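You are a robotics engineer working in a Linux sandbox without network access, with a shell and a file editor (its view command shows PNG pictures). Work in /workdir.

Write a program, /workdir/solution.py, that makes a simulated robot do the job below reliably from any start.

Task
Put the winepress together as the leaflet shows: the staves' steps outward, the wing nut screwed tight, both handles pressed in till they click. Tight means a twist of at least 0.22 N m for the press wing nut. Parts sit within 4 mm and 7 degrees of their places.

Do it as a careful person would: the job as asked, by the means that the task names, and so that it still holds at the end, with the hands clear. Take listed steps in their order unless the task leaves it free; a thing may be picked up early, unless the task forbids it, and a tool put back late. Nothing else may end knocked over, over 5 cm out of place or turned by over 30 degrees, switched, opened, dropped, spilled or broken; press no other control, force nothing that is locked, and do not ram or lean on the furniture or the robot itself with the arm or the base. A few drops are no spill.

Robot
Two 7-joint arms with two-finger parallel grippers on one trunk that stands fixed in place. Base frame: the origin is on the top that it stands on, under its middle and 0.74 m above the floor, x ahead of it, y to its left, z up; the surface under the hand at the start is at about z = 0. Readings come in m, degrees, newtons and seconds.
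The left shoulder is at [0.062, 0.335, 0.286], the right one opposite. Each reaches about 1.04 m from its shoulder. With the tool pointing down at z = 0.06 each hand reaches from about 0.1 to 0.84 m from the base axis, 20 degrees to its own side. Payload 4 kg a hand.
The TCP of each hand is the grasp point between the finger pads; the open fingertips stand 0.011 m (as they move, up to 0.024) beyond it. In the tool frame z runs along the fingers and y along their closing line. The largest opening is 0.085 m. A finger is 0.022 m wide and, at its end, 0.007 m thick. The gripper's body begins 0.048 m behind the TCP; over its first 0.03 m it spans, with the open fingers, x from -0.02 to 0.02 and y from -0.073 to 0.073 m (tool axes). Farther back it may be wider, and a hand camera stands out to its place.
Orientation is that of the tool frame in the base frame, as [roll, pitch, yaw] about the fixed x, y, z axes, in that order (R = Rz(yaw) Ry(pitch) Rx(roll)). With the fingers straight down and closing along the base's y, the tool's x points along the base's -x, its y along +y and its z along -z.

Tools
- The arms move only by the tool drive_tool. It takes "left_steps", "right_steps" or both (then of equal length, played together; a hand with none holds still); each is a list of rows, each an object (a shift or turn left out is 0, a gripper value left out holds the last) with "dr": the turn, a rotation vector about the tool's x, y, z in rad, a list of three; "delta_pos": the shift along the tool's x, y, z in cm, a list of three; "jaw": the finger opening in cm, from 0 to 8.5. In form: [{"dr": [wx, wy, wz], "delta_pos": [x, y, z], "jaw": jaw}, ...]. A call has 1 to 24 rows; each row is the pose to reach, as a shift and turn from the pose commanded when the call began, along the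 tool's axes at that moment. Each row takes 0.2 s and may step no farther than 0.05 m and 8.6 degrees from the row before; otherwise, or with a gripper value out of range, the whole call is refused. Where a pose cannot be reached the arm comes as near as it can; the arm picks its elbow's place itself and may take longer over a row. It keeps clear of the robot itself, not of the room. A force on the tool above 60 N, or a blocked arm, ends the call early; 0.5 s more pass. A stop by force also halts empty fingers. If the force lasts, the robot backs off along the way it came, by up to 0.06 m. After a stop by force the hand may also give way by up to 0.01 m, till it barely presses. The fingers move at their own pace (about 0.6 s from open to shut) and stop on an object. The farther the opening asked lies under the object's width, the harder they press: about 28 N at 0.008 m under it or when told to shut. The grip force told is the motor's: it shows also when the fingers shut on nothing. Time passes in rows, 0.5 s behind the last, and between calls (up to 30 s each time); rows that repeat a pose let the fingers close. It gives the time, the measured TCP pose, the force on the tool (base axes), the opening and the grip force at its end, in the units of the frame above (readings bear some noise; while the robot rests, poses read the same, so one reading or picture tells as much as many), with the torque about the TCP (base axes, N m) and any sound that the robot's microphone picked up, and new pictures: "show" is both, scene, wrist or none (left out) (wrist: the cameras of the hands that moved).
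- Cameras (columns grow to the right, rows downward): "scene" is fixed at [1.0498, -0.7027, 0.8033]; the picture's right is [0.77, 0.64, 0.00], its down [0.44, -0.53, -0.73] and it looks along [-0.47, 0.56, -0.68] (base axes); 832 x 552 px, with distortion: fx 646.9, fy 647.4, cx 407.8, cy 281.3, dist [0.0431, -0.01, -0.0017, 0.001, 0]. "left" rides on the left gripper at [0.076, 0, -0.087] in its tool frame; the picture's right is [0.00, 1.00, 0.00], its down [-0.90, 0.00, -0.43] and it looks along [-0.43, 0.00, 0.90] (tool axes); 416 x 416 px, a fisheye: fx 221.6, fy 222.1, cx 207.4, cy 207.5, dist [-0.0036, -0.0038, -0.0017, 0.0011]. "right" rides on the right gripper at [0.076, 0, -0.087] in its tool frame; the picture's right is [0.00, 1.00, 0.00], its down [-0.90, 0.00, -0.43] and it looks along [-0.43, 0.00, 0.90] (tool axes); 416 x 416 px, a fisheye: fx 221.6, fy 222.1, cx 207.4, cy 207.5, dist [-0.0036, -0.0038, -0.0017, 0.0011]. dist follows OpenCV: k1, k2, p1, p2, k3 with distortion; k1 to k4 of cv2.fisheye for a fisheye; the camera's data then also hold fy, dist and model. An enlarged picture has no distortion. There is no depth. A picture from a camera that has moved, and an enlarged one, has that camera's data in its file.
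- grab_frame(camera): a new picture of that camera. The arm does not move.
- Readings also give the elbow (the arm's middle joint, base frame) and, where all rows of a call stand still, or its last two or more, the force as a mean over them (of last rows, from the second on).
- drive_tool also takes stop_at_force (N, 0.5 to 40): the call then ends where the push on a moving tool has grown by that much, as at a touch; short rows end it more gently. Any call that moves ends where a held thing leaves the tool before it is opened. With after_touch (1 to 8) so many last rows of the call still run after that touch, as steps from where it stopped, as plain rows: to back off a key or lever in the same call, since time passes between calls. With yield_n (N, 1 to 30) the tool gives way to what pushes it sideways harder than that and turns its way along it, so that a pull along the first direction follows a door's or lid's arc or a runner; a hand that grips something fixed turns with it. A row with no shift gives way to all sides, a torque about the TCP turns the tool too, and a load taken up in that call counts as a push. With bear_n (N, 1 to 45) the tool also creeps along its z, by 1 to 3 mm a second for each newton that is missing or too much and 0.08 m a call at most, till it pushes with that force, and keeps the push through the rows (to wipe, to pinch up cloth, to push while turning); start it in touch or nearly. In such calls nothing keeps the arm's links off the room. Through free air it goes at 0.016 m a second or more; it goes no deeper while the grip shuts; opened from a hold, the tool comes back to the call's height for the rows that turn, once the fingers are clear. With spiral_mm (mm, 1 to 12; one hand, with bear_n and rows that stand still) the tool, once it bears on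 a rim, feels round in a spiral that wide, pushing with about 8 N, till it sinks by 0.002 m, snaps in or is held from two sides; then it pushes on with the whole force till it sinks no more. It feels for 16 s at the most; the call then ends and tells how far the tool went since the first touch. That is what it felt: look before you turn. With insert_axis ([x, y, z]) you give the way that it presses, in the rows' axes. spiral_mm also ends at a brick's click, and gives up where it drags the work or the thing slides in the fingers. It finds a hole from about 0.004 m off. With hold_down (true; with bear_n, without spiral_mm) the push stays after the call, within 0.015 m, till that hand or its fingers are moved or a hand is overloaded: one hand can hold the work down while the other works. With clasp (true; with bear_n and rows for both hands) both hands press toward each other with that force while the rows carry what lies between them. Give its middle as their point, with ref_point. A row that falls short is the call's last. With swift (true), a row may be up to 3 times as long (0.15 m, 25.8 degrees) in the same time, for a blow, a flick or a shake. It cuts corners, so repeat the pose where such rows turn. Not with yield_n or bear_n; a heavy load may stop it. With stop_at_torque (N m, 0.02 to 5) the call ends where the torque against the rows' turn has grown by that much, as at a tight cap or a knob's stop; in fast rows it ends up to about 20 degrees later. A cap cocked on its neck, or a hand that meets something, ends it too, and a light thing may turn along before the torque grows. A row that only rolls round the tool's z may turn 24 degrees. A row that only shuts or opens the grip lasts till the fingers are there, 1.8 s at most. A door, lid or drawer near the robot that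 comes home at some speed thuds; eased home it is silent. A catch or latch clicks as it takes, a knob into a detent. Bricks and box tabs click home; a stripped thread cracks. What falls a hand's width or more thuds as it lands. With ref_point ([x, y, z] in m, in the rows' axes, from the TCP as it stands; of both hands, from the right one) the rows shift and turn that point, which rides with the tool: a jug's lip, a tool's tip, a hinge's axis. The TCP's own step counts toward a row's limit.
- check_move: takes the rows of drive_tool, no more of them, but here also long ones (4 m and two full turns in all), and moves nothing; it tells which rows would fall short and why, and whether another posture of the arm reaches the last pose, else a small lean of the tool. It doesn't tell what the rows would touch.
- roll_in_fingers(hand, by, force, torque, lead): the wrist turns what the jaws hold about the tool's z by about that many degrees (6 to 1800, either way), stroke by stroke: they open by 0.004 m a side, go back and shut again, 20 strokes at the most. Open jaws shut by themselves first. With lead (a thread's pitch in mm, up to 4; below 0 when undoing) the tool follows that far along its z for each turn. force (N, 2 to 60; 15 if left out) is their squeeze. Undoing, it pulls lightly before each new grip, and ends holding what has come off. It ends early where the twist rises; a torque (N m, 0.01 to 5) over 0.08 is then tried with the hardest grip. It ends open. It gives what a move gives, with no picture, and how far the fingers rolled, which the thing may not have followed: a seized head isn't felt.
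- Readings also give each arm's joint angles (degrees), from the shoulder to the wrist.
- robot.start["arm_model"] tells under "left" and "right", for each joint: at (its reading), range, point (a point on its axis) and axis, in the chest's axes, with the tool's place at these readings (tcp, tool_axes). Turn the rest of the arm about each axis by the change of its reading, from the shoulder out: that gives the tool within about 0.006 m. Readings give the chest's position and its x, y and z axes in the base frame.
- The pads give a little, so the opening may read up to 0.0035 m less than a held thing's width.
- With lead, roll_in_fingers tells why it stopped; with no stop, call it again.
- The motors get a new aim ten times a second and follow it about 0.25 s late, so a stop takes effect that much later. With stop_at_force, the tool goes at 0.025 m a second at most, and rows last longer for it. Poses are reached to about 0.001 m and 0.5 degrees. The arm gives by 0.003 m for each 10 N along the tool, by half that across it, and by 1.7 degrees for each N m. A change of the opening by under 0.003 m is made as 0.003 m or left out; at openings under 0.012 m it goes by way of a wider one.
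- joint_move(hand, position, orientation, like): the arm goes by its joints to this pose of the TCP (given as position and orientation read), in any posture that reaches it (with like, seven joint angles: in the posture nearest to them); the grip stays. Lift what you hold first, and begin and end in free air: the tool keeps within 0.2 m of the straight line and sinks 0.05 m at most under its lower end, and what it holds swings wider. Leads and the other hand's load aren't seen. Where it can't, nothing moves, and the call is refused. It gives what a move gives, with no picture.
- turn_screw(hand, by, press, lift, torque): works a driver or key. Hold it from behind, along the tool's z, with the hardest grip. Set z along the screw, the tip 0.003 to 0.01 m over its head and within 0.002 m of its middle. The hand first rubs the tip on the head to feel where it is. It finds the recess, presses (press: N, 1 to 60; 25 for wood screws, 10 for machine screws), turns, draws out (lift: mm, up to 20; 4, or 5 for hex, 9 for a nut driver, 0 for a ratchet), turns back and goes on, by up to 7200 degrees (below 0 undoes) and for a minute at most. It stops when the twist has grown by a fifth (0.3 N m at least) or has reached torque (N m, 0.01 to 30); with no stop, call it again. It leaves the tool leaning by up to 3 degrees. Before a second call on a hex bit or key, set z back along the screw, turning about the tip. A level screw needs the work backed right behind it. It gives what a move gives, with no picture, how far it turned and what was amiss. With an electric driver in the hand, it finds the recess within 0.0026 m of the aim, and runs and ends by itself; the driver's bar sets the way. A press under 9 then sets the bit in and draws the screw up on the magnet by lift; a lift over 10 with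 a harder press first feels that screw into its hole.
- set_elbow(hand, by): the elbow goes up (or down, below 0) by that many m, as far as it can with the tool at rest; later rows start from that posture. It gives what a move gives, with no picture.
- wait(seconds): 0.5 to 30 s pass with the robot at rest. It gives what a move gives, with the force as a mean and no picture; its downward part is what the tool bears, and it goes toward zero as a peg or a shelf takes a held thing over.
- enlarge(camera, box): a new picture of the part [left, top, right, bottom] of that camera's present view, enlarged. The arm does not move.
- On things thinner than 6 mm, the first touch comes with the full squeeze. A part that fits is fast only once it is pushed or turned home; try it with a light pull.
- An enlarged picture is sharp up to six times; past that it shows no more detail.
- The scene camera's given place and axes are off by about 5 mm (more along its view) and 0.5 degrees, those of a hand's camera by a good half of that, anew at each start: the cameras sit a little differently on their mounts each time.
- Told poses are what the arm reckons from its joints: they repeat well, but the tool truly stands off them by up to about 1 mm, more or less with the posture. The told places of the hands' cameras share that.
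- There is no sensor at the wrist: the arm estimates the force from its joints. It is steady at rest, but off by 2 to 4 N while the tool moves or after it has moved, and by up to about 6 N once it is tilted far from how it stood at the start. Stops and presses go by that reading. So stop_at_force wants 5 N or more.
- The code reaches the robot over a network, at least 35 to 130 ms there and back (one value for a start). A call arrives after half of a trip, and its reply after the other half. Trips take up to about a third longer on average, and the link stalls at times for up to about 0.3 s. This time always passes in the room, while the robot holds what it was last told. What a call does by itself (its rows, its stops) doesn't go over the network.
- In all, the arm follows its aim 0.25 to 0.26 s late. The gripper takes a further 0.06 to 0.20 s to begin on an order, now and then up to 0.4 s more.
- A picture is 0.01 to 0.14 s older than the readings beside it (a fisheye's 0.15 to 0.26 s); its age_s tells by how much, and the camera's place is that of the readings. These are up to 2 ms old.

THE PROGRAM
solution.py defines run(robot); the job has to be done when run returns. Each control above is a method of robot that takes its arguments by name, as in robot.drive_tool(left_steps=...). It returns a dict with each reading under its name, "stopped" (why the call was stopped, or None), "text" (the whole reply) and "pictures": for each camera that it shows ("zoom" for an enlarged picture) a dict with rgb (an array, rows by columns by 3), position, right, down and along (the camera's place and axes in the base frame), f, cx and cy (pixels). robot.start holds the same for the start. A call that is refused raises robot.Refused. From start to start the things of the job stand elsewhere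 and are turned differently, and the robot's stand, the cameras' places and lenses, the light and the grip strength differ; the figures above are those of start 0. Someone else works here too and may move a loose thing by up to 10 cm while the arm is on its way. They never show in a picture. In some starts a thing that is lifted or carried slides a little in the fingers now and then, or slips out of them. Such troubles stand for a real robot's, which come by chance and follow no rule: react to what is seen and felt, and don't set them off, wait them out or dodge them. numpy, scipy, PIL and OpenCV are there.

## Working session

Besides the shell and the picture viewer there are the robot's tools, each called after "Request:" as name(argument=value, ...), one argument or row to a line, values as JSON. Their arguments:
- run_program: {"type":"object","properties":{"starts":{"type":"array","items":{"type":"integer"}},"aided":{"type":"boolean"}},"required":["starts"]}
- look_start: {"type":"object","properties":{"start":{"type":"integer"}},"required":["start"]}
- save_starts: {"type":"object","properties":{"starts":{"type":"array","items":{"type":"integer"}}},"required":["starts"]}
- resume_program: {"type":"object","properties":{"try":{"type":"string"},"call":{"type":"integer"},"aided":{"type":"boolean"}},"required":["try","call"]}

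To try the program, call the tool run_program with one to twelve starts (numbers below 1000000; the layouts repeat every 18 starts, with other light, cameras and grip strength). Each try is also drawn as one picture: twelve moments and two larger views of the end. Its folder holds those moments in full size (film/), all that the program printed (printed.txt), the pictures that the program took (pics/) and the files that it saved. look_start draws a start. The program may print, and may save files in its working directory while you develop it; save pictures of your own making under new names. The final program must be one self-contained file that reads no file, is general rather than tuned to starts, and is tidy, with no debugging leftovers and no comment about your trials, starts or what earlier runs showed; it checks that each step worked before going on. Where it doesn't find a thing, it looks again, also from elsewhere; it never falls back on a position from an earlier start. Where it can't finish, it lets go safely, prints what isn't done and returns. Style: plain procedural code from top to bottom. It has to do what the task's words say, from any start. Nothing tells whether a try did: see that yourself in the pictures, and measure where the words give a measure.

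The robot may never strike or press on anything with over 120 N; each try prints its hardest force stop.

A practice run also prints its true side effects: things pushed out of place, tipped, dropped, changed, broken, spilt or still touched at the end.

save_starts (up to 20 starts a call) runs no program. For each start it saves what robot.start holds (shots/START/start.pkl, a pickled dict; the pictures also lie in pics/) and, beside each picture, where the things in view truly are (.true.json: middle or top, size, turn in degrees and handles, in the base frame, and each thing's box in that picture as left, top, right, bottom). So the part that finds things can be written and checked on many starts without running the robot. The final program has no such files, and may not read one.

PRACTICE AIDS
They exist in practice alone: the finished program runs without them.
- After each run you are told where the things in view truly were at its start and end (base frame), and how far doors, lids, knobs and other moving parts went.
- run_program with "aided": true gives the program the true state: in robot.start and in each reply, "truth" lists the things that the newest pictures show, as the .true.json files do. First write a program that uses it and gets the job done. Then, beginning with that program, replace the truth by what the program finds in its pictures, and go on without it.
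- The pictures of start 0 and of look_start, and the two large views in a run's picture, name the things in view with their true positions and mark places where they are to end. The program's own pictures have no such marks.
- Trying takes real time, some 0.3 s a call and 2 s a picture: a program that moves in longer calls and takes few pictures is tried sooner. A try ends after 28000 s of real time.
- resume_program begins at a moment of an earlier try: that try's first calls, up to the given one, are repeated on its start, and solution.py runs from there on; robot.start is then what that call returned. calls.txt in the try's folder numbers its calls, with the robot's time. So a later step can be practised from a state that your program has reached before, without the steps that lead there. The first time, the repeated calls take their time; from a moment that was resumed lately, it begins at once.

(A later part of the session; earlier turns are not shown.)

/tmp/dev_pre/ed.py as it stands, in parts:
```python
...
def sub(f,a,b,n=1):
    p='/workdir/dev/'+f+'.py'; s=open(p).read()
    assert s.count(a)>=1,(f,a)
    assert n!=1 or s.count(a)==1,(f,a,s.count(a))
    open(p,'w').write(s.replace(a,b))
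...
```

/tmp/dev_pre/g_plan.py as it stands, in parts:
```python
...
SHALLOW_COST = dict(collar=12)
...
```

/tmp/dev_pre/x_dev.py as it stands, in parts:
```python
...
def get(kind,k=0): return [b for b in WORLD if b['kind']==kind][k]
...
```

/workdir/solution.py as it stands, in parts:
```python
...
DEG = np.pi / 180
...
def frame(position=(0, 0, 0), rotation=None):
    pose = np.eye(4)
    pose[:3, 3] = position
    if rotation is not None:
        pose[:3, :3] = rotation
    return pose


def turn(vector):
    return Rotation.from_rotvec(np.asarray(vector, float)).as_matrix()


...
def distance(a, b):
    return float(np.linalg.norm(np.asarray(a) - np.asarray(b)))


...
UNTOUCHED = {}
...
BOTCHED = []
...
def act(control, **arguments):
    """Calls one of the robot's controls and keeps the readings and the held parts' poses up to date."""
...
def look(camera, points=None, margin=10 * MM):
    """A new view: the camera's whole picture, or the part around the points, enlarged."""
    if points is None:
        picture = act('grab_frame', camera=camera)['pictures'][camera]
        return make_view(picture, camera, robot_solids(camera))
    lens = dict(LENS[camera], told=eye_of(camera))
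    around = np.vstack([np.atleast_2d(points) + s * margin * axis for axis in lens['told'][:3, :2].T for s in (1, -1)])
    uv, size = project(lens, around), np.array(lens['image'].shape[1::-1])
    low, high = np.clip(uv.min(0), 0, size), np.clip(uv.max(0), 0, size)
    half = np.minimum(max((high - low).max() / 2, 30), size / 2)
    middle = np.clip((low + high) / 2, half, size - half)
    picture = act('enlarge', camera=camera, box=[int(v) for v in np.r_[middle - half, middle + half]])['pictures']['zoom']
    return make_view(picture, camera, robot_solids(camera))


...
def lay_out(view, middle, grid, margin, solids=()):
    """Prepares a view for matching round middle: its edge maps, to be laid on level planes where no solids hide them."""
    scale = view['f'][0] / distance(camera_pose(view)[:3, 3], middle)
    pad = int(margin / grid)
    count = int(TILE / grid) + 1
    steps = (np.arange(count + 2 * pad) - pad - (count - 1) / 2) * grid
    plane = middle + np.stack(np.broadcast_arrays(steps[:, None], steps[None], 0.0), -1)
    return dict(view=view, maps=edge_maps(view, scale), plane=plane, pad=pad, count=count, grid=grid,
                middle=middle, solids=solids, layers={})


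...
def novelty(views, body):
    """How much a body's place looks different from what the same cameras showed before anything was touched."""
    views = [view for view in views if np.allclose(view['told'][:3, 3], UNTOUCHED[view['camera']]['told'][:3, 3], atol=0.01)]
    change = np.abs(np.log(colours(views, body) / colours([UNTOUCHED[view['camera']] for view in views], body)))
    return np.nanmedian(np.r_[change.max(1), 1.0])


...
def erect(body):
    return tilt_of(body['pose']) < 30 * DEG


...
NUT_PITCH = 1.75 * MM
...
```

```bash
cd /workdir; cat dev/g_plan.py
```

```text
# ---------------------------------------------------------------- planning grips and ways

# Where a part can be pinched: the point between the pads, the heading of the closing line in degrees,
# the width there, how far the fingertips reach beyond the point (mm), and a cost for poorer pinches.
PINCHES = dict(stave=[((-3.1, 0, 86), 0, 10.75, 6, 0), ((-3.1, 0, 86), 90, 24, 10, 1.4),
                      ((-1.65, 0, 62), 0, 13.7, 8, 2), ((-1.65, 0, 62), 90, 24, 8, 2),
                      ((0, 0, 16), 0, 17, 8, 2.5), ((0, 0, 16), 90, 24, 8, 2.5)],
               wide=[((79, 0, 7), 90, 13.4, 5.5, 0)], narrow=[((76.5, 0, 7), 90, 13.8, 5.5, 0)],
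               plate=[((0, 0, 41), 0, 30, 5, 0)], block=[((0, 0, 18), 0, 43.5, 6, 0)],
               collar=[((0, 0, 4.5), 0, 38, 3, 0)], nut=[((0, 0, 10), 90, 32, 7, 0)],
               handle=[((0, 0, 38), 90, 21.5, 9, 0), ((0, 0, 47), 90, 20, 9, 0.5), ((0, 0, 28), 90, 20, 9, 0.5),
                       ((0, 0, 10), 90, 17.8, 7, 1)])
SYMMETRY = dict(stave=360, wide=180, narrow=180, plate=30, block=90, collar=30, nut=180, handle=30)
# A thin part slips away unless the fingertips come right down beside it.
SHALLOW_COST = dict(collar=12)
MOST_LEAN = 58 * DEG


def lean_of(pose):
    return angle_between(pose[:3, 2], -Z)


def upward(pose):
    """The way nearest to straight up that runs along the pads."""
    return unit(Z - pose[2, 1] * pose[:3, 1])


def erect(body):
    return tilt_of(body['pose']) < 30 * DEG


def obstacles(hand, *spared):
    """The solids that this hand has to keep clear of, apart from the table and the mats."""
    solids = placed(hand_boxes(opening(other(hand))), aside(other(hand)))
    for body in all_but(ARM[hand]['held'], *spared):
        solids += raised_solids(body)
    return solids


def grasps(body):
    """The ways to take a part as it lies: the tool's pose, the part's width there, and a cost."""
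    kind, pose = body['kind'], body['pose']
    if kind == 'handle' and not erect(body):
        side = unit(np.cross(Z, pose[:3, 2]))
        pose = frame(pose[:3, 3], np.column_stack([np.cross(side, pose[:3, 2]), side, pose[:3, 2]]))
    slants = np.arange(-24, 25, 12) if erect(body) else np.arange(-120, 121, 7.5)
    flips = spins(360, 180 if SYMMETRY[kind] > 90 or not erect(body) else 360)
    for point, closing, width, beyond, cost in PINCHES[kind]:
        corners = skin(hand_boxes(width * MM) + hand_boxes((width + 12) * MM)[:4], 1.0)
        for spin in spins(360, SYMMETRY[kind]):
            pinch = pose @ spin @ upright(np.multiply(point, MM), (closing - 90) * DEG)
            for slant in slants * DEG:
                depth = (beyond - 11 * abs(np.sin(slant)) * erect(body)) * MM - fingertip(width * MM)
                start = pinch @ frame(rotation=turn(Y * slant) @ DOWN) @ frame(Z * depth)
                for flip in flips if lean_of(start) < MOST_LEAN else ():
                    least = max(0, 1.3 * MM - headroom(carry(start @ flip, corners), 2 * MM))
                    for rise in np.arange(least, 9 * MM, 9 * MM if erect(body) else 4 * MM):
                        shallow = (rise / 0.012 + abs(slant)) * SHALLOW_COST.get(kind, 1) if erect(body) else rise / 0.012
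                        yield shifted(start, Z * rise) @ flip, width * MM, cost + shallow


def awkward(hand, pose):
    """The cost of a pose for the arm: its strain, the tool's lean and the last joint's turn."""
    load = strain(hand, pose)
    if load > 0.9 or lean_of(pose) > MOST_LEAN:
        return np.inf
    yaw = wrap(yaw_and_lean(hand, pose)[0] - bearing(hand, pose))
    return 1.5 * load ** 2 + 1.1 * lean_of(pose) + 0.05 * yaw ** 2


def arm_room(hand, pose, solids):
    """How far the arm's two long links stay from the solids with the tool at a pose."""
    shoulder, wrist = ARM[hand]['shoulder'], wrist_of(pose)
    slope = posture(hand, pose)[0][1] * DEG
    elbow = shoulder + UPPER_ARM * (np.sin(slope) * level(bearing(hand, pose)) + np.cos(slope) * Z)
    return gap(np.vstack([np.linspace(elbow, end, 16) for end in (shoulder, wrist)]), solids, 0.1) - 0.06


def crowding(hand, pose, width, solids):
    """The cost of the hand's nearness to things at a pose, and the opening to use there."""
    closed = gap(carry(pose, hand_points(width)), solids, min(6 * MM, arm_room(hand, pose, solids)))
    choices = []
    for spare, cost in ((12 * MM, 0), (6 * MM, 0.2)):
        cloud = carry(pose, hand_points(width + spare))
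        room = gap(cloud + 0.02 * upward(pose), solids, gap(cloud, solids, closed))
        cost += np.interp(room / MM, (-7, -3, -0.7, 0, 2.5, 6), (20, 9, 5, 0.8, 0.3, 0), left=np.inf)
        choices.append((cost, width + spare))
    return min(choices)


def release_pose(goal, grip):
    """Where the tool lets go: at the goal, or as much higher as the spindle keeps the palm."""
    pose = goal @ inverse(grip)
    if distance(pose[:2, 3], the_stand()['pose'][:2, 3]) < 25 * MM:
        return shifted(pose, Z * max(0, SPINDLE_TOP - 44 * MM - pose[2, 3]))
    return pose


def ways_to(hand, grip, goals, entry):
    """The goals that a hand can serve with this grip, each with the cost for the arm."""
    for goal in goals:
        end = goal @ inverse(grip)
        if lean_of(end) < MOST_LEAN:
            yield awkward(hand, shifted(end, Z * entry)) + 0.5 * lean_of(end), goal


def best_plan(bodies, goals, entry):
    """The easiest way to take one of the bodies to one of the goals, entering from so high above; or None."""
    options = []
    for body in bodies:
        for start, width, cost in grasps(body):
            grip = inverse(start) @ body['pose']
            cost += 3 * sum(distance(start[:3, 3], p[:3, 3]) < 0.015 and start[:3, 2] @ p[:3, 2] > 0.95 for p in BOTCHED)
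            for hand in HANDS:
                first = cost + awkward(hand, start) + (0.4 + 5 * abs(start[1, 3])) * (hand != hand_for(start[:3, 3]))
                if first < np.inf:
                    now = ARM[hand]['aim']
                    first += 0.1 * angle_between(now[:3, 0], start[:3, 0]) + 0.5 * distance(now[:3, 3], start[:3, 3])
                    take = dict(hand=hand, body=body, start=start, width=width, grip=grip)
                    options += [(first + last, take, goal) for last, goal in ways_to(hand, grip, goals, entry)]
    best, least, around = None, np.inf, {}
    for cost, take, goal in sorted(options, key=lambda option: option[0])[:4000]:
        if cost >= least:
            break
        key = take['hand'], id(take['body'])
        if key not in around:
            around[key] = obstacles(take['hand'], take['body'])
        if 'jaw' not in take:
            take['crowding'], take['jaw'] = crowding(take['hand'], take['start'], take['width'], around[key])
            if gap(carry(take['grip'], take['body']['model']['points']), hand_boxes(take['width'])[10:]) < 0:
                take['crowding'] = np.inf
        if cost + take['crowding'] < least:
            end = release_pose(goal, take['grip'])
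            cost += take['crowding'] + crowding(take['hand'], end, take['width'], around[key])[0]
            if cost < least:
                best, least = dict(take, goal=goal, cost=cost), cost
    return best


def best_goal(hand, goals, entry):
    """The easiest goal for the part that a hand holds, and the opening that lets it go there; or None."""
    grip, solids = ARM[hand]['grip'], obstacles(hand)
    best, least = None, np.inf
    for cost, goal in sorted(ways_to(hand, grip, goals, entry), key=lambda way: way[0]):
        if cost < least:
            tight, jaw = crowding(hand, release_pose(goal, grip), ARM[hand]['width'], solids)
            if cost + tight < least:
                best, least = (goal, jaw), cost + tight
    return best


def free_spots(body, rest):
    """On each mat, the two poses like rest that leave most room round a part."""
    solids = [solid for rival in all_but(body) for solid in raised_solids(rival)]
    points = carry(rest, body['model']['points'][::2])
    points = np.vstack([points[::3], points * (1, 1, 0) + 5 * MM * Z])
    found = []
    for mat in known('mat', 'rack'):
        x, y = mat['model']['solids'][0]['reach'][:2] - np.abs(points[:, :2]).max(0) - 0.02
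        spots = carry(mat['pose'], [(s, t, MAT_TOP) for s in np.linspace(-x, x, 11) for t in np.linspace(-y, y, 11)])
        room = np.array([gap(spot + points, solids, 0.05) for spot in spots])
        for _ in range(2):
            best = np.argmax(room - 0.1 * np.linalg.norm(spots - middle_of(body), axis=1) - (room < 4 * MM))
            found += [shifted(rest, spots[best])] * int(room[best] >= 4 * MM)
            room[np.linalg.norm(spots - spots[best], axis=1) < 0.06] = -1
    return found


def layovers(body):
    """Lists of poses in which a part may be set down to take it anew: standing, and lying most nearly as it is."""
    kind = body['kind']
    rests = [frame()] * (kind != 'handle')
    lying = [(84, 0)] if kind == 'handle' else [rest[:2] for rest in FALLEN.get(kind, []) if not erect(body)]
    if lying:
        rests.append(max((resting(kind, *rest) for rest in lying), key=lambda rest: rest[2, :3] @ body['pose'][2, :3]))
    return [[pose for spin in spins(360, 40) for pose in free_spots(body, spin @ rest)] for rest in rests]


def lookout(hand, body, yaw):
    """A tool pose from which the hand's camera sees the whole of a part, in front of the fingers."""
    points = points_of(body) - middle_of(body)
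    place = middle_of(body) + (points @ level(yaw)).min() * level(yaw) + (points[:, 2].max() + 0.06) * Z
    pose, solids = eased(hand, pointing(place, yaw)), obstacles(hand)
    while pose[2, 3] < 0.35 and not is_clear(hand, pose, hand_points(0.04), solids):
        pose = raised(hand, pose, pose[2, 3] + 0.015)
    return pose


def raised(hand, pose, height):
    return eased(hand, shifted(pose, Z * (height - pose[2, 3])))


def column(hand, pose, height):
    """Poses straight above or below a pose, as far as a height."""
    count = int(np.ceil(abs(height - pose[2, 3]) / 0.04))
    return [raised(hand, pose, z) for z in np.linspace(pose[2, 3], height, count + 1)[1:]]


def make_room(hand, goal):
    """Sends the other hand home or, if this hand is or will be near there, farther aside."""
    rival = other(hand)
    way = [ARM[hand]['aim']] + between(hand, ARM[hand]['aim'], goal)
    places = np.vstack([carry(pose, [(0, 0, 0), (0.04, 0, -0.1), (0, 0, -0.31)]) for pose in way])
    near = (places[:, 1] * np.sign(ARM[rival]['shoulder'][1])).max() > 0.16
    berth = aside(rival) if near else home(rival)
    if distance(tool(rival)[:3, 3], berth[:3, 3]) > 0.02:
        cross(rival, berth)
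        plumb(rival, berth)


def is_clear(hand, pose, points, solids):
    cloud = carry(pose, points)
    return cloud[:, 2].min() > 0.02 and gap(cloud, solids, 0.013) > 0.012 and arm_room(hand, pose, solids) > 0


def cross(hand, goal, jaw=None):
    """Crosses over to the goal's place, high enough to clear everything; a held part is kept low while it can be."""
    arm, solids = ARM[hand], obstacles(hand)
    points, height, foresight = hand_points(max(opening(hand), jaw or 0)), arm['aim'][2, 3], 0.1
    if arm['held']:
        points = np.vstack([points, carry(arm['grip'], arm['held']['model']['points'][::2])])
    else:
        height, foresight = max(height, goal[2, 3]), np.inf
    way = [arm['aim']] + between(hand, arm['aim'], goal, 0.02)
    while len(way) > 1:
        free = sum(distance(pose[:2, 3], way[0][:2, 3]) < foresight for pose in way)
        while height < 0.45 and not all(is_clear(hand, raised(hand, p, height), points, solids) for p in way[:free]):
            height += 0.015
        while free < len(way) and is_clear(hand, raised(hand, way[free], height), points, solids):
            free += 1
        go(hand, *column(hand, arm['aim'], height))
        go(hand, raised(hand, way[free - 1], height), jaw=jaw)
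        way = way[free - 1:]


def plumb(hand, goal):
    """Goes straight up or down to a pose."""
    go(hand, *column(hand, goal, ARM[hand]['aim'][2, 3])[-2::-1], goal)


def travel(hand, goal, jaw=None):
    make_room(hand, goal)
    cross(hand, goal, jaw)
    plumb(hand, goal)


def go_home(hand):
    if distance(tool(hand)[:3, 3], home(hand)[:3, 3]) > 0.005:
        travel(hand, home(hand))


def withdraw():
    for hand in sorted(HANDS, key=lambda h: tool(h)[2, 3]):
        ARM[hand]['aim'] = tool(hand)
        go_home(hand)
```

```bash
cd /workdir; cat dev/h_task.py
```

```text
# ---------------------------------------------------------------- taking and setting down

LIFT = 32 * MM


def lower(hand, goal):
    """Feels its way to a pose, slowly at both ends; tells whether it got there without a touch."""
    poses = between(hand, ARM[hand]['aim'], goal, 2.5 * MM)
    if len(poses) > 10:
        poses = poses[:6] + poses[6:-3:4] + poses[-3:]
    return not drive(hand, poses, stop_at_force=8)['stopped']


def way_out(body):
    """The level shift that brings a part on the table out from under the stand's rim."""
    points = points_of(body) - the_stand()['pose'][:3, 3]
    nearest = min(points * (1, 1, 0) + X * (points[:, 2:] > 0.025), key=np.linalg.norm)
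    return unit(nearest) * max(0, 0.095 - np.linalg.norm(nearest))


def take(plan):
    """Grips a part and lifts it; tells whether it sits well, and has put it back if it does not."""
    hand, body, start = plan['hand'], plan['body'], plan['start']
    arm, lay, name = ARM[hand], body['pose'], NAME[body['kind']]
    travel(hand, shifted(start, 0.025 * upward(start)), plan['jaw'])
    if not lower(hand, start):
        start = shifted(start, upward(start) * (tool(hand) - start)[2, 3])
        if distance(tool(hand)[:3, 3], plan['start'][:3, 3]) > 3 * MM:
            BOTCHED.append(plan['start'])
            raise Trouble(f'the fingers met something on their way to the {name}')
    set_jaw(hand, 0)
    if abs(opening(hand) - plan['width']) > 4 * MM:
        BOTCHED.append(plan['start'])
        set_jaw(hand, max(plan['jaw'], opening(hand) + 8 * MM))
        raise Trouble(f'the fingers missed the {name}')
    arm.update(held=body, grip=inverse(start) @ lay, width=opening(hand))
    EMPTIED.add(body.pop('holder', None))
    out = way_out(body)
    if out.any():
        start, lay = shifted(start, out), shifted(lay, out)
        lower(hand, shifted(start, MM * Z))
    go(hand, shifted(arm['aim'], LIFT * Z), step=0.01)
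    pinched = carry(inverse(arm['grip']), 0.018 * Z)
    if not watch(hand, (hand, 'scene')):
        MISTAKEN.append((body['kind'], middle_of(body) - LIFT * Z))
        lower(hand, start)
        let_go(hand, plan['jaw'])
        raise Trouble(f'the fingers hold something other than the {name}')
    sunk = (carry(tool(hand), 0.018 * Z) - carry(body['pose'], pinched))[2]
    if sunk > 5 * MM:
        lower(hand, shifted(start, (sunk - MM) * Z))
        if tool(hand)[2, 3] - start[2, 3] - sunk < 3 * MM:
            let_go(hand, plan['jaw'])
            body['pose'] = lay
            return False
        go(hand, shifted(start, (LIFT + sunk) * Z), step=0.01)
    return True


def let_go(hand, jaw):
    ARM[hand]['held'] = None
    set_jaw(hand, jaw)
    go(hand, eased(hand, shifted(ARM[hand]['aim'], 0.04 * upward(ARM[hand]['aim']))))


def play_in_fingers(hand, slack):
    """The spread of a held part's pose: it can slide along the pads and swivel between them."""
    axes = tool(hand)[:3, :3]
    lever = ARM[hand]['held']['pose'][:3, 3] - carry(tool(hand), 0.018 * Z)
    spread = np.diag([1.5 * MM * slack, 0.7 * MM, MM * slack, 0.5 * DEG, 3 * DEG * slack, 0.7 * DEG])
    effect = np.block([[axes, np.cross(axes.T, lever).T], [np.zeros((3, 3)), axes]]) @ spread
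    return effect @ effect.T


def slid_poses(hand, views):
    """The likeliest poses that a held part may have come to by sliding and swivelling in the fingers."""
    body, pads = ARM[hand]['held'], tool(hand) @ frame(0.018 * Z)
    twins, found = [body['pose']], []
    if body['kind'] == 'stave' and any(view['camera'] == hand for view in views):
        twins.append(body['pose'] @ upright((-6.2 * MM, 0, 0), np.pi))
    for twin in twins:
        poses = [turned_about(pads[:3, 3], pads[:3, 1] * angle * DEG, twin) for angle in range(-30, 31, 3)]
        found += likeliest(views, body, poses, lattice(15 * MM * pads[:3, 0], 15 * MM * pads[:3, 2]))
    return found


def watch(hand, cameras, target=None):
    """Sees how a held part sits in the fingers and, given a point on the press, where the press stands.

    Tells whether the part could be made out.
    """
    body = ARM[hand]['held']
    around = [] if target is None else [target + 0.045 * way for way in (X, -X, Y, -Y, -Z)]
    views = [look(camera, np.vstack([extent(body)] + around), 15 * MM) for camera in cameras]
    part = refit(views, body, [body['pose']], play_in_fingers(hand, 1), FINE)
    if part['support'] < 0.85:
        moved = refit(views, body, slid_poses(hand, views), play_in_fingers(hand, 2), FINE)
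        if moved['support'] > part['support'] + 0.05 and evidence(moved) > evidence(part):
            part = moved
    if target is not None:
        fit_with_press(views, body, part)
    if part['support'] > 0.55:
        body['pose'] = part['pose']
        ARM[hand]['grip'] = inverse(tool(hand)) @ part['pose']
        TINT.setdefault(body['kind'], tint(views, body))
    return part['support'] > 0.55


def fit_with_press(views, body, part):
    """Fits part, a copy of the body, together with the press, and notes where the press stands."""
    stand = the_stand()
    press = dict(stand, freedom=FLAT * (0.4, 0.4, 30, 1, 1, 0.15))
    fit(views, [part, press], FINE, all_but(body, stand), nudged=True)
    if press['support'] < 0.5:
        raise Trouble('the press is not where it was')
    move_press(upright(press['pose'][:3, 3] * (1, 1, 0), yaw_of(press['pose'])))
    part['pose'] = shifted(part['pose'], -Z * press['pose'][2, 3])


def has_turned(planned, pose):
    return np.linalg.norm(turn_vector(inverse(planned) @ pose)) > 30 * DEG


def set_down(hand, goals):
    """Puts a held part down on a mat, at the easiest of the goals; tells whether it could."""
    arm = ARM[hand]
    for _ in range(3):
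        choice = best_goal(hand, goals, 0.01)
        if not choice:
            break
        planned = choice[0] @ inverse(arm['grip'])
        travel(hand, shifted(planned, 0.03 * Z))
        watch(hand, (hand, 'scene'))
        end = choice[0] @ inverse(arm['grip'])
        if not has_turned(planned, end):
            go(hand, shifted(end, 0.012 * Z))
            lower(hand, shifted(end, -1.5 * MM * Z))
            let_go(hand, choice[1])
            return True
    return False


def put_aside(hand):
    body = ARM[hand]['held']
    if not any(set_down(hand, goals) for goals in layovers(body)):
        raise Trouble(f'there is no room to put the {NAME[body["kind"]]} down')


# ---------------------------------------------------------------- building the press

ORDER = ['stave'] * 10 + ['wide', 'narrow', 'plate', 'block', 'block', 'collar', 'nut', 'handle', 'handle']
# Heights over the table: where a part comes to rest when it is put on, and where it first meets the press.
SEAT = dict(wide=76 * MM, narrow=114 * MM, plate=54.5 * MM, block=99.5 * MM, collar=149.5 * MM, nut=169.8 * MM)
NUT_SEAT = 158.4 * MM
MOUTH = dict(stave=SOCKET_TOP, wide=STAVE_TOP, narrow=STAVE_TOP, handle=NUT_SEAT + 15.8 * MM)
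NUT_PITCH = 1.75 * MM
TIGHT = 0.55


def seats(kind):
    """The poses that the next part of a kind may take, and how far above them it enters the press."""
    stand = the_stand()['pose']
    if kind == 'stave':
        places = [spin @ frame((SOCKET_RADIUS, 0, SOCKET_FLOOR)) for spin in spins(360, 36)]
    elif kind == 'handle':
        places = [fitted('nut')[0] @ frame((x * MM, 0, 5.9 * MM)) for x in (-46, 46)]
    else:
        places = [frame(Z * (SEAT[kind] + 25 * MM * len(fitted(kind))))]
    places = [stand @ p for p in places if all(distance(p[:3, 3], q[:3, 3]) > 0.015 for q in fitted(kind))]
    if kind == 'stave':
        shoulder = ARM[hand_for(np.mean([middle_of(b) for b in known('stave')], 0))]['shoulder']
        places = [max(places, key=lambda place: distance(place[:3, 3], shoulder))]
    goals = [upright(p[:3, 3], yaw_of(p)) @ spin for p in places for spin in spins(360, SYMMETRY[kind])]
    return goals, MOUTH.get(kind, SPINDLE_TOP) - goals[0][2, 3]


def cost_from(body, pose, goals, entry):
    """What it would cost to take a body to one of the goals if it lay at this pose."""
    now, body['pose'] = body['pose'], pose
    plan = best_plan([body], goals, entry)
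    body['pose'] = now
    return plan['cost'] if plan else np.inf


def choose(bodies):
    """A plan for one of the bodies: straight to its seat or, if that is too awkward, to a layover; or None."""
    seat_poses, entry = seats(bodies[0]['kind'])
    plan = best_plan(bodies, seat_poses, entry + 7 * MM)
    for body in bodies[:2]:
        goals, height, onward = seat_poses, entry + 7 * MM, 0
        for poses in layovers(body) if not plan or plan['cost'] > 4 else ():
            costs = np.array([cost_from(body, pose, goals, height) for pose in poses] + [np.inf])
            goals = [pose for pose, cost in zip(poses, costs) if cost < costs.min() + 0.7]
            height, onward = 0.01, onward + costs.min() + 0.7
            relay = best_plan([body], goals, height)
            if relay and (not plan or relay['cost'] + onward < plan['cost']):
                plan = dict(relay, layovers=goals, cost=relay['cost'] + onward)
    return plan


def plan_take(kind):
    """Picks the next part of a kind, a stray one first if it is within easy reach, looks at it and plans its grip."""
    if kind in missing():
        search(kind)
    studied = [body for body in known(kind) if askew(body)]
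    for body in studied:
        study(body)
    strays = [body for body in known(kind) if 'holder' not in body]
    plan = choose(strays) if strays else None
    if len(strays) < len(known(kind)) and (not plan or plan['cost'] > 15):
        plan = choose([body for body in known(kind) if 'holder' in body]) or plan
    if plan and not any(plan['body'] is body for body in studied):
        hand, body = plan['hand'], plan['body']
        travel(hand, lookout(hand, body, yaw_and_lean(hand, plan['start'])[0]), plan['jaw'])
        if not sight(hand, body):
            study(body)
        plan = choose([body])
    if not plan:
        for body in strays:
            MISTAKEN.append((kind, middle_of(body)))
            forget(body)
        raise Trouble(f'no grip was found for the {NAME[kind]}')
    return plan


def fetch(kind):
    """Gets a part into a hand, gripped so that it can go to its seat; gives the hand."""
    for _ in range(6):
        plan = plan_take(kind)
        if not take(plan):
            continue
        if 'layovers' not in plan:
            return plan['hand']
        if not set_down(plan['hand'], plan['layovers']):
            put_aside(plan['hand'])
    raise Trouble(f'the {NAME[kind]} could not be gripped the right way')


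def push_in(hand, end, slack):
    """Lowers the held part to the tool pose end, feeling round if it catches; tells whether it got there."""
    arm = ARM[hand]
    lower(hand, shifted(end, -2 * MM * Z))
    if tool(hand)[2, 3] - end[2, 3] > slack:
        drive(hand, [arm['aim']] * 2, bear_n=8, spiral_mm=4, insert_axis=(-arm['aim'][2, :3]).tolist())
        if tool(hand)[2, 3] - end[2, 3] > 2 * MM:
            lower(hand, shifted(arm['aim'], Z * (end[2, 3] - 2 * MM - arm['aim'][2, 3])))
    return tool(hand)[2, 3] - end[2, 3] < slack


def insert(hand):
    """Puts the held part into its seat and lets it go; from then on it rides with the press."""
    arm, stand = ARM[hand], the_stand()
    kind = arm['held']['kind']
    goals, entry = seats(kind)
    choice = best_goal(hand, goals, entry + 7 * MM)
    if not choice:
        put_aside(hand)
        raise Trouble(f'the {NAME[kind]} sat awry in the fingers')
    seat, jaw = inverse(stand['pose']) @ choice[0], choice[1]

    def above(height):
        pose = shifted(stand['pose'] @ seat @ inverse(arm['grip']), Z * (entry + height))
        if strain(hand, pose) > 1 or has_turned(planned, pose):
            raise Trouble(f'the {NAME[kind]} has turned in the fingers')
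        return pose

    planned, mouth = choice[0] @ inverse(arm['grip']), choice[0][:3, 3] + Z * entry
    make_room(hand, above(7 * MM))
    cross(hand, above(7 * MM))
    watch(hand, ('scene', other(hand)), mouth)
    for attempt in range(3):
        plumb(hand, above(7 * MM))
        if not watch(hand, CAMERAS if attempt or kind in ('wide', 'narrow', 'handle') else (hand, 'scene'), mouth):
            raise Trouble(f'the {NAME[kind]} cannot be made out in the fingers')
        go(hand, above(3.5 * MM))
        if push_in(hand, release_pose(stand['pose'] @ seat, arm['grip']), min(5 * MM, entry / 2)):
            arm['held']['seat'] = seat
            return let_go(hand, jaw)
    raise Trouble(f'the {NAME[kind]} would not go in')


def seen_seated(body, cameras, heights):
    """Whether these cameras show a part in its seat, a stave with its steps outward; heights (mm) are first guesses."""
    stand = the_stand()
    body['pose'] = stand['pose'] @ body['seat']
    views = [look(camera, extent(body), 20 * MM) for camera in cameras]
    flips = spins(360, 180 if body['kind'] == 'stave' else 360)
    poses = [shifted(body['pose'], Z * height * MM) @ flip for height in heights for flip in flips]
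    part = refit(views, body, poses, LOOSE * (0.4, 0.4, 0.7, 0.3, 0.3, 0.2), FINE)
    fit_with_press(views, body, part)
    body['pose'] = part['pose']
    miss = inverse(stand['pose'] @ body['seat']) @ part['pose']
    near = np.linalg.norm(miss[:3, 3]) < (5.5 if body['kind'] == 'handle' else 3.3) * MM
    return near and tilt_of(miss) < 5 * DEG and miss[0, 0] > 0 and part['support'] > 0.55


def check_seat(body):
    """Makes sure by sight that a part sits in its seat; if it does not, it counts as loose again."""
    hand = min(HANDS, key=lambda h: distance(tool(h)[:3, 3], middle_of(body)))
    if not seen_seated(body, (hand, 'scene'), [0]):
        withdraw()
        find_press()
        if not seen_seated(body, CAMERAS, range(0, 41, 4)):
            del body['seat']
            raise Trouble(f'the {NAME[body["kind"]]} is not seated')


def twist(hand):
    return READ[hand + '_torque'][2]


def turn_nut(hand, angle, step, **options):
    """Turns the gripped nut clockwise by rows of step; tells whether the torque stopped it."""
    start = ARM[hand]['aim']
    poses = [start @ frame(Z * a * NUT_PITCH / (2 * np.pi), turn(Z * a)) for a in np.arange(step, angle + DEG / 2, step)]
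    return bool(drive(hand, poses, **options)['stopped'])


def tighten(hand, angle):
    """Turns the nut slowly, through about the angle at most; tells whether it got tight."""
    end = yaw_and_lean(hand, tool(hand))[0] - angle
    while yaw_and_lean(hand, tool(hand))[0] > end:
        if turn_nut(hand, 20 * DEG, DEG, stop_at_torque=0.35) or twist(hand) > 0.35:
            for _ in range(7):
                drive(hand, [ARM[hand]['aim'] @ frame(rotation=turn(Z * 0.8 * DEG))] * 3)
                if twist(hand) > TIGHT and act('wait', seconds=0.5) and twist(hand) > TIGHT:
                    return True
    return False


def see_nut(hand, nut):
    views = [look(hand, extent(nut)), look('scene', extent(the_stand()))]
    freedom = np.array([MM, MM, MM, 0.01, 0.01, 0.2])
    part = refit(views, nut, [nut['pose']], freedom)
    if part['support'] < 0.8:
        part = refit(views, nut, [nut['pose'] @ spin for spin in spins(180, 12)], freedom)
    fit_with_press(views, nut, part)
    if part['support'] < 0.5:
        raise Trouble('the wing nut is not to be seen')
    nut['pose'] = upright(part['pose'][:3, 3], yaw_of(part['pose']))


def screw_nut(nut):
    """Runs the nut down by half turns, gripping its hub between the wings, and tightens it."""
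    hand = min(HANDS, key=lambda h: strain(h, pointing(nut['pose'][:3, 3] + 0.05 * Z, 0)) + 0.1 * (h != 'left'))
    stopped = False
    for _ in range(26):
        hub = nut['pose'][:3, 3] + 26.5 * MM * Z
        ahead = bearing(hand, pointing(hub, 0))
        wings = 60 * DEG + wrap(yaw_of(nut['pose']) - ahead - 60 * DEG, np.pi)
        start = pointing(hub, ahead + wings)
        travel(hand, shifted(start, 0.012 * Z), 44 * MM)
        if not lower(hand, start):
            raise Trouble('the fingers came down on the wing nut')
        set_jaw(hand, 0)
        if abs(opening(hand) - 32 * MM) > 2.5 * MM:
            set_jaw(hand, opening(hand) + 10 * MM)
            raise Trouble('the fingers missed the hub of the wing nut')
        angle = min(180 * DEG, wings + 90 * DEG)
        if stopped or nut['pose'][2, 3] < NUT_SEAT + 1.5 * MM:
            tight, stopped = tighten(hand, angle - 10 * DEG), False
        else:
            tight, stopped = False, turn_nut(hand, angle, 10 * DEG, stop_at_torque=0.6)
        nut['pose'] = shifted(tool(hand), -26.5 * MM * Z) @ frame(rotation=DOWN) @ upright((0, 0, 0), 24 * DEG * tight)
        set_jaw(hand, 44 * MM)
        go(hand, shifted(ARM[hand]['aim'], 0.03 * Z))
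        see_nut(hand, nut)
        if tight and nut['pose'][2, 3] < NUT_SEAT + 1.5 * MM:
            return
    raise Trouble('the wing nut did not get tight')


def press_handle(handle):
    """Presses a handle home with the shut fingers, harder step by step till it clicks."""
    top = carry(handle['pose'], 51.5 * MM * Z)
    hand = min(HANDS, key=lambda h: distance(ARM[h]['shoulder'], top) + 0.1 * (ARM[h]['aim'][2, 3] > 0.4))
    pose = eased(hand, pointing(top + 0.05 * Z, bearing(hand, pointing(top, 0))))
    pose = frame(top + 5 * MM * Z, pose[:3, :3]) @ frame(-Z * fingertip(0))
    travel(hand, shifted(pose, 0.015 * Z), 0)
    go(hand, pose)
    idle = force(hand)[2]
    for depth in np.arange(3, 60, 2.5) * MM:
        clicked = 'snap' in HEARD
        reply = drive(hand, [shifted(pose, -Z * depth)] * 3)
        if clicked or reply['stopped'] or force(hand)[2] - idle > 50 or tool(hand)[2, 3] < pose[2, 3] - 0.011:
            break
    go(hand, shifted(pose, 0.015 * Z), step=0.015)
    if 'snap' not in HEARD:
        raise Trouble('the handle did not click')


def add_part(kind):
    """Brings the next part to its place on the press and makes it fast."""
    stand = the_stand()
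    holding = [hand for hand in HANDS if ARM[hand]['held']]
    if not any('seat' in body for body in known(kind)):
        hand = holding[0] if holding else fetch(kind)
        HEARD.clear()
        insert(hand)
    body = next(body for body in known(kind) if 'seat' in body)
    if not body.get('checked'):
        check_seat(body)
        body['checked'] = True
    if kind == 'nut':
        screw_nut(body)
    if kind == 'handle' and 'snap' not in HEARD:
        press_handle(body)
    place = inverse(stand['pose']) @ body['pose']
    forget(body)
    FITTED.append((kind, place))
    stand['model'] = joined(stand['model'], body['model'], place)


def build(kind):
    """Adds one part; after a mishap it steps back, looks at the press again and tries anew."""
    MISTAKEN.clear()
    BOTCHED.clear()
    for attempt in range(12):
        try:
            if attempt:
                withdraw()
                find_press()
            for hand in HANDS:
                if ARM[hand]['held'] and attempt % 3 == 2:
                    put_aside(hand)
            if attempt % 4 == 3 and not any(ARM[hand]['held'] or 'seat' in body for hand in HANDS for body in WORLD):
                withdraw()
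                survey()
            return add_part(kind)
        except Trouble as trouble:
            print(f'Trying again: {trouble}.')
    raise Trouble(f'the {NAME[kind]} could not be fitted')


def run(robot):
    connect(robot)
    try:
        rise()
        calibrate()
        survey()
        for kind in ORDER:
            build(kind)
    except (Trouble, Lost, robot.Refused) as trouble:
        left = [NAME[kind] for kind in ORDER[len(FITTED):]]
        print(f'Stopped: {trouble}. Not done: {", ".join(left)}.')
    for hand in HANDS:
        try:
            if ARM[hand]['held']:
                put_aside(hand)
            go_home(hand)
        except (Trouble, robot.Refused) as trouble:
            print(f'The {hand} hand could not be cleared: {trouble}.')
```

```bash
cd /workdir; cat > /tmp/e.py <<'EOF'
exec(open('/workdir/dev/ed.py').read())
sub('e_arm', """    picture = act('enlarge', camera=camera, box=[int(v) for v in np.r_[middle - half, middle + half]])['pictures']['zoom']
""", """    corners = [int(value) for value in np.r_[middle - half, middle + half]]
    picture = act('enlarge', camera=camera, box=corners)['pictures']['zoom']
""")
sub('f_find', '''"""Prepares a view for matching round middle: its edge maps, to be laid on level planes where no solids hide them."""''',
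 '''"""Prepares a view for matching round middle: its edge maps, laid on level planes where no solids hide them."""''')
sub('f_find', """    views = [view for view in views if np.allclose(view['told'][:3, 3], UNTOUCHED[view['camera']]['told'][:3, 3], atol=0.01)]
""", """    views = [v for v in views if np.allclose(v['told'][:3, 3], UNTOUCHED[v['camera']]['told'][:3, 3], atol=0.01)]
""")
sub('g_plan', """                        shallow = (rise / 0.012 + abs(slant)) * SHALLOW_COST.get(kind, 1) if erect(body) else rise / 0.012
""", """                        shallow = rise / 0.012
                        if erect(body):
                            shallow = (shallow + abs(slant)) * SHALLOW_COST.get(kind, 1)
""")
sub('g_plan', """            cost += 3 * sum(distance(start[:3, 3], p[:3, 3]) < 0.015 and start[:3, 2] @ p[:3, 2] > 0.95 for p in BOTCHED)
""", """            repeats = [distance(start[:3, 3], p[:3, 3]) < 0.015 and start[:3, 2] @ p[:3, 2] > 0.95 for p in BOTCHED]
            cost += 3 * sum(repeats)
""")
sub('h_task', """    poses = [start @ frame(Z * a * NUT_PITCH / (2 * np.pi), turn(Z * a)) for a in np.arange(step, angle + DEG / 2, step)]
""", """    turns = np.arange(step, angle + DEG / 2, step)
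    poses = [start @ frame(Z * a * NUT_PITCH / (2 * np.pi), turn(Z * a)) for a in turns]
""")
EOF
cat dev/ed.py; python3 /tmp/e.py; awk 'length>120{print FILENAME":"FNR": "$0}' dev/[a-h]_*.py; dev/mk; wc -l solution.py; cat dev/x_dev.py dev/y_log.py
```

```text
import re
def sub(f,a,b,n=1):
    p='/workdir/dev/'+f+'.py'; s=open(p).read()
    assert s.count(a)>=1,(f,a)
    assert n!=1 or s.count(a)==1,(f,a,s.count(a))
    open(p,'w').write(s.replace(a,b))
def func(f,name,new):
    p='/workdir/dev/'+f+'.py'; s=open(p).read()
    m=re.search(r'^def '+name+r'\(.*?(?=^\n\n\S|\Z)',s,re.S|re.M); assert m,(f,name)
    open(p,'w').write(s[:m.start()]+(new.strip('\n')+'\n' if new else '')+s[m.end()+(0 if new else 2):])
2272 lines
2272 solution.py


import pickle,time
np.set_printoptions(precision=2,suppress=True,linewidth=170)
SHOT=[0]
def draw(v,bodies,others=(),k=1.5):
    im=cv2.resize(np.clip(v['image'],0,255).astype('u1')[...,::-1],None,fx=k,fy=k,interpolation=cv2.INTER_CUBIC)
    for b in bodies:
        e=seen_edges(v,b,list(bodies)+list(others))
        if len(e)<4: continue
        uv=project(v,carry(b['pose'],e[:,:3])); _,_,miss,clear,sc=match_edges(v,b['pose'],e,1.2*MM)
        for p,m,c,s in zip(uv,miss,clear,sc):
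            cv2.circle(im,tuple(np.round((p+.5)*k-.5).astype(int)),1,(0,255,255) if c>.25 and abs(m)<max(.8*MM,1/s) else (255,0,255),-1)
    return im
def show(tag,views,bodies,others=()):
    for v in views:
        SHOT[0]+=1; cv2.imwrite(f'd{SHOT[0]:03d}_{tag}.jpg',draw(v,bodies,others))
def P(T): return f'{T[:3,3]*1000} {turn_vector(T)/DEG}'
def save(name): pickle.dump((MOUNT,ARM,WORLD,LENS),open('/workdir/dev/'+name+'.pkl','wb'))
def load(robot,name):
    m,a,w,l=pickle.load(open('/workdir/dev/'+name+'.pkl','rb')); LINK['robot']=robot; READ.update(robot.start)
    MOUNT.update(m); ARM.update(a); WORLD[:]=w; LENS.update(l)
def add(kind,pose,**kw):
    b=dict(make_body(MODEL[kind],pose,FLAT),kind=kind,**kw); WORLD.append(b); return b
def get(kind,k=0): return [b for b in WORLD if b['kind']==kind][k]
import builtins
def print(*a,**k):
    with open('log.txt','a') as f: builtins.print(*a,**k,file=f)
def rep(tag,h,r=None):
    d=tool(h)[:3,3]-ARM[h]['aim'][:3,3]
    print(tag,'t',READ['clock'],tool(h)[:3,3]*1000,'F',force(h),'T',READ[h+'_torque'],'o',opening(h),READ[h+'_grasp_force'],'|',' '.join(l for l in READ['text'].splitlines() if not l.startswith(('left','right','chest','clock','truth')))[:300])


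import sys, traceback, copy
T0=time.time()
def _tag(): return f"[{READ.get('clock',0):.0f}s #{CALLS[0]} {time.time()-T0:.0f}r]"
CALLS=[0]; LASTFIT={}
def _wrap(name,after=None,before=None):
    f=globals()[name]
    def g(*a,**k):
        s=before(*a,**k) if before else None
        try: r=f(*a,**k)
        except Trouble as t:
            if after and name in('sight','study','watch','seen_seated','see_nut'): _shots(name+'_bad')
            raise
        if after: after(r,s,*a,**k)
        return r
    globals()[name]=g
def _act(r,s,control,**k):
    CALLS[0]+=1
    if control in('enlarge','grab_frame'): return
    x=' '.join(l for l in r['text'].splitlines() if not l.startswith(('left','right','chest','clock','truth')))
    if x.strip():
        h='left' if 'left_steps' in k or k.get('hand')=='left' else 'right'
        x=x.replace('the commanded pose is now the measured one','').replace('by the amount asked','')
        print('     ',_tag(),sys._getframe(3).f_code.co_name,h[0],tool(h)[:3,3]*1000,'F',force(h),'Tz',twist(h),'o',opening(h),x[:200])
_wrap('act',_act)
def _fit(r,s,views,bodies,reaches,others=(),**k): LASTFIT.update(views=views,bodies=bodies,others=others)
_wrap('fit',_fit)
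def _shots(tag,bodies=None):
    if LASTFIT: show(f"{len(FITTED)}_{tag}",LASTFIT['views'],bodies or LASTFIT['bodies'],[o for o in LASTFIT['others'] if not bodies or not any(o is b for b in bodies)])
def _sup(): return ' '.join(f"{b['kind']}={b['support']:.2f}/{b['shown']}" for b in LASTFIT['bodies'])
def _d(a,b): return f"{(b[:3,3]-a[:3,3])*1000} {turn_vector(b@inverse(a))/DEG}"
def _b(hand,body,*a): return body['pose'].copy(),the_stand()['pose'].copy()
def _sight(r,s,hand,body): print('  sight',_tag(),r,_d(s[0],body['pose']),'z',round(body['pose'][2,3]*1000,1),'tilt',round(tilt_of(body['pose'])/DEG),f"{merit(LASTFIT['views'],body):.2f}"); _shots('sight',[body])
_wrap('sight',_sight,_b)
def _study(r,s,body): print('  study',_tag(),middle_of(body)*1000,'up',body['pose'][2,:3],'low',round(points_of(body)[:,2].min()*1000,1),f"{merit(LASTFIT['views'],body):.2f}"); _shots('study',[body])
_wrap('study',_study)
def _watch(r,s,hand,cams,target=None):
    b=ARM[hand]['held']; R=tool(hand)[:3,:3].T
    print('  watch',_tag(),R@(b['pose'][:3,3]-s[0][:3,3])*1000,R@turn_vector(b['pose']@inverse(s[0]))/DEG,'st',(the_stand()['pose']-s[1])[:2,3]*1000,round(wrap(yaw_of(the_stand()['pose'])-yaw_of(s[1]))/DEG,1),_sup()); _shots('watch')
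_wrap('watch',_watch,lambda hand,*a:_b(hand,ARM[hand]['held']))
def _seat(r,s,body,*a): print('  seat',_tag(),r,P(inverse(the_stand()['pose']@body['seat'])@body['pose']),'st',(the_stand()['pose']-s[1])[:2,3]*1000,_sup()); _shots('seat')
_wrap('seen_seated',_seat,lambda body,*a:_b(0,body))
def _nut(r,s,hand,nut): print('  nut',_tag(),(nut['pose'][:3,3]-the_stand()['pose'][:3,3])*1000,'slip',round(wrap(yaw_of(nut['pose'])-yaw_of(s[0]),np.pi)/DEG,1),'stand',the_stand()['pose'][:2,3]*1000,round(yaw_of(the_stand()['pose'])/DEG,1),_sup())
_wrap('see_nut',_nut,_b)
_wrap('tighten',lambda r,s,hand,a:print('  tighten',r,twist(hand)))
def _take(plan):
    h=plan['hand']; e=plan['goal']@inverse(plan['grip'])
    print('  take',_tag(),h,plan['start'][:3,3]*1000,f"cost {plan['cost']:.1f} crowd {plan['crowding']:.1f} lean {lean_of(plan['start'])/DEG:.0f},{lean_of(e)/DEG:.0f} w {plan['width']*1000:.0f} jaw {plan['jaw']*1000:.0f}",'RELAY'*('layovers' in plan))
_wrap('take',lambda r,s,p:r or print('  PUT BACK'),_take)
_wrap('push_in',lambda r,s,hand,end,sl:print('  push',_tag(),r,(tool(hand)-end)[:3,3]*1000,'F',force(hand),'o',opening(hand),'q',np.round(READ[hand+'_joint angles']).astype(int)))
_wrap('press_handle',lambda r,s,b:print('  pressed',_tag(),HEARD))
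def _world(r,s,*a):
    if len(FITTED)+len(EMPTIED)>0: print('world',_tag(),' '.join(f"{b['kind']}({middle_of(b)[0]*1000:.0f},{middle_of(b)[1]*1000:.0f},{middle_of(b)[2]*1000:.0f};{yaw_of(b['pose'])/DEG:.0f},{tilt_of(b['pose'])/DEG:.0f}|{b.get('merit',0):.2f})" for b in known(ORDER[len(FITTED)]) if 'merit' in b),missing()); return
    print('world',_tag(),' '.join(f"{b['kind']}({b['pose'][0,3]*1000:.0f},{b['pose'][1,3]*1000:.0f},{b['pose'][2,3]*1000:.0f};{yaw_of(b['pose'])/DEG:.0f},{tilt_of(b['pose'])/DEG:.0f}|{b.get('merit',b.get('support',0)):.2f})" for b in WORLD if b['kind']!='stave' or 'merit' in b),missing())
for n in('survey','search_tiles'): _wrap(n,_world)
def _look(v,s,camera,*a):
    if sys._getframe(2).f_code.co_name=='calibrate': return
    f=sys._getframe(2); f=f.f_back if f.f_code.co_name=='<listcomp>' else f
    if f.f_code.co_name=='calibrate': return
    W=[{k:x for k,x in b.items() if k not in('views','model')} for b in WORLD]
    A={h:dict(ARM[h],held=None if not ARM[h]['held'] else [b is ARM[h]['held'] for b in WORLD].index(True)) for h in HANDS}
    R={k:x for k,x in READ.items() if k not in('pictures','truth')}; R['TINT']=TINT; R['LOST']=LOST
    pickle.dump((dict(v,image=cv2.imencode('.jpg',np.clip(v['image']+.5,0,255).astype('u1'),[1,98,cv2.IMWRITE_JPEG_SAMPLING_FACTOR,cv2.IMWRITE_JPEG_SAMPLING_FACTOR_444])[1]),W,A,R,MOUNT,FITTED),open(f'v{CALLS[0]:04d}_{len(FITTED)}_{f.f_code.co_name}_{camera}.pkl','wb'))
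_wrap('look',_look)
def _go(r,s,hand,*g,**k):
    if ARM[hand]['held'] and g and sys._getframe(2).f_code.co_name=='cross': LEGS.append(f"{distance(s[:2,3],tool(hand)[:2,3])*1000:.0f}@{points_of(ARM[hand]['held'])[:,2].min()*1000:.0f}")
LEGS=[]
_wrap('go',_go,lambda hand,*g,**k:tool(hand))
_wrap('cross',lambda r,s,*a:LEGS and print('  legs',*[l for l in LEGS if int(l.split('@')[0])>3]),lambda *a:LEGS.clear())
def _state():
    strip=lambda b:{k:v for k,v in b.items() if k!='views'}
    W=[strip(b) for b in WORLD]; A={h:dict(ARM[h],held=None if not ARM[h]['held'] else W[[b is ARM[h]['held'] for b in WORLD].index(True)]) for h in HANDS}
    pickle.dump((MOUNT,A,W,{c:dict(v,image=np.zeros(v['image'].shape[:2],'u1')) for c,v in LENS.items()},FITTED,(MISTAKEN,EMPTIED,TINT,UNTOUCHED),CALLS[0]),open(f'state{len(FITTED)}.pkl','wb'))
def _build(kind): print(f'== {len(FITTED)} {kind}',_tag()); _state()
_wrap('build',None,_build)
_run=run
def run(robot):
    try:
        if RESUME:
            m,a,w,l,f,mi,c=pickle.load(open(RESUME,'rb')); LINK['robot']=robot; READ.update(robot.start)
            MOUNT.update(m); ARM.update(a); WORLD[:]=w; LENS.update(l); FITTED[:]=f; MISTAKEN[:]=mi[0]; EMPTIED.update(mi[1]); TINT.update(mi[2]); UNTOUCHED.update(mi[3]); CALLS[0]=c
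            g=globals(); real=g['build']; skip=[len(f)]
            def b2(kind):
                if skip[0]: skip[0]-=1
                else: real(kind)
            for n in('connect','calibrate','survey','swing_to','rise'): g[n]=lambda *a:None
            g['build']=b2
        _run(robot)
        print('END',_tag(),len(FITTED),'stand',P(the_stand()['pose']))
        for k,p in FITTED: print('   ',k,f'r {np.hypot(*p[:2,3])*1000:.1f} z {p[2,3]*1000:.1f} tilt {tilt_of(p)/DEG:.1f} yaw {yaw_of(p)/DEG:.1f}',end=';')
        v=[look(c,extent(the_stand()),.01) for c in CAMERAS]
        cv2.imwrite('final.jpg',np.hstack([cv2.resize(np.clip(x['image'],0,255).astype('u1')[...,::-1],(416,416)) for x in v]))
    except Exception: print(traceback.format_exc())
RESUME=None
```

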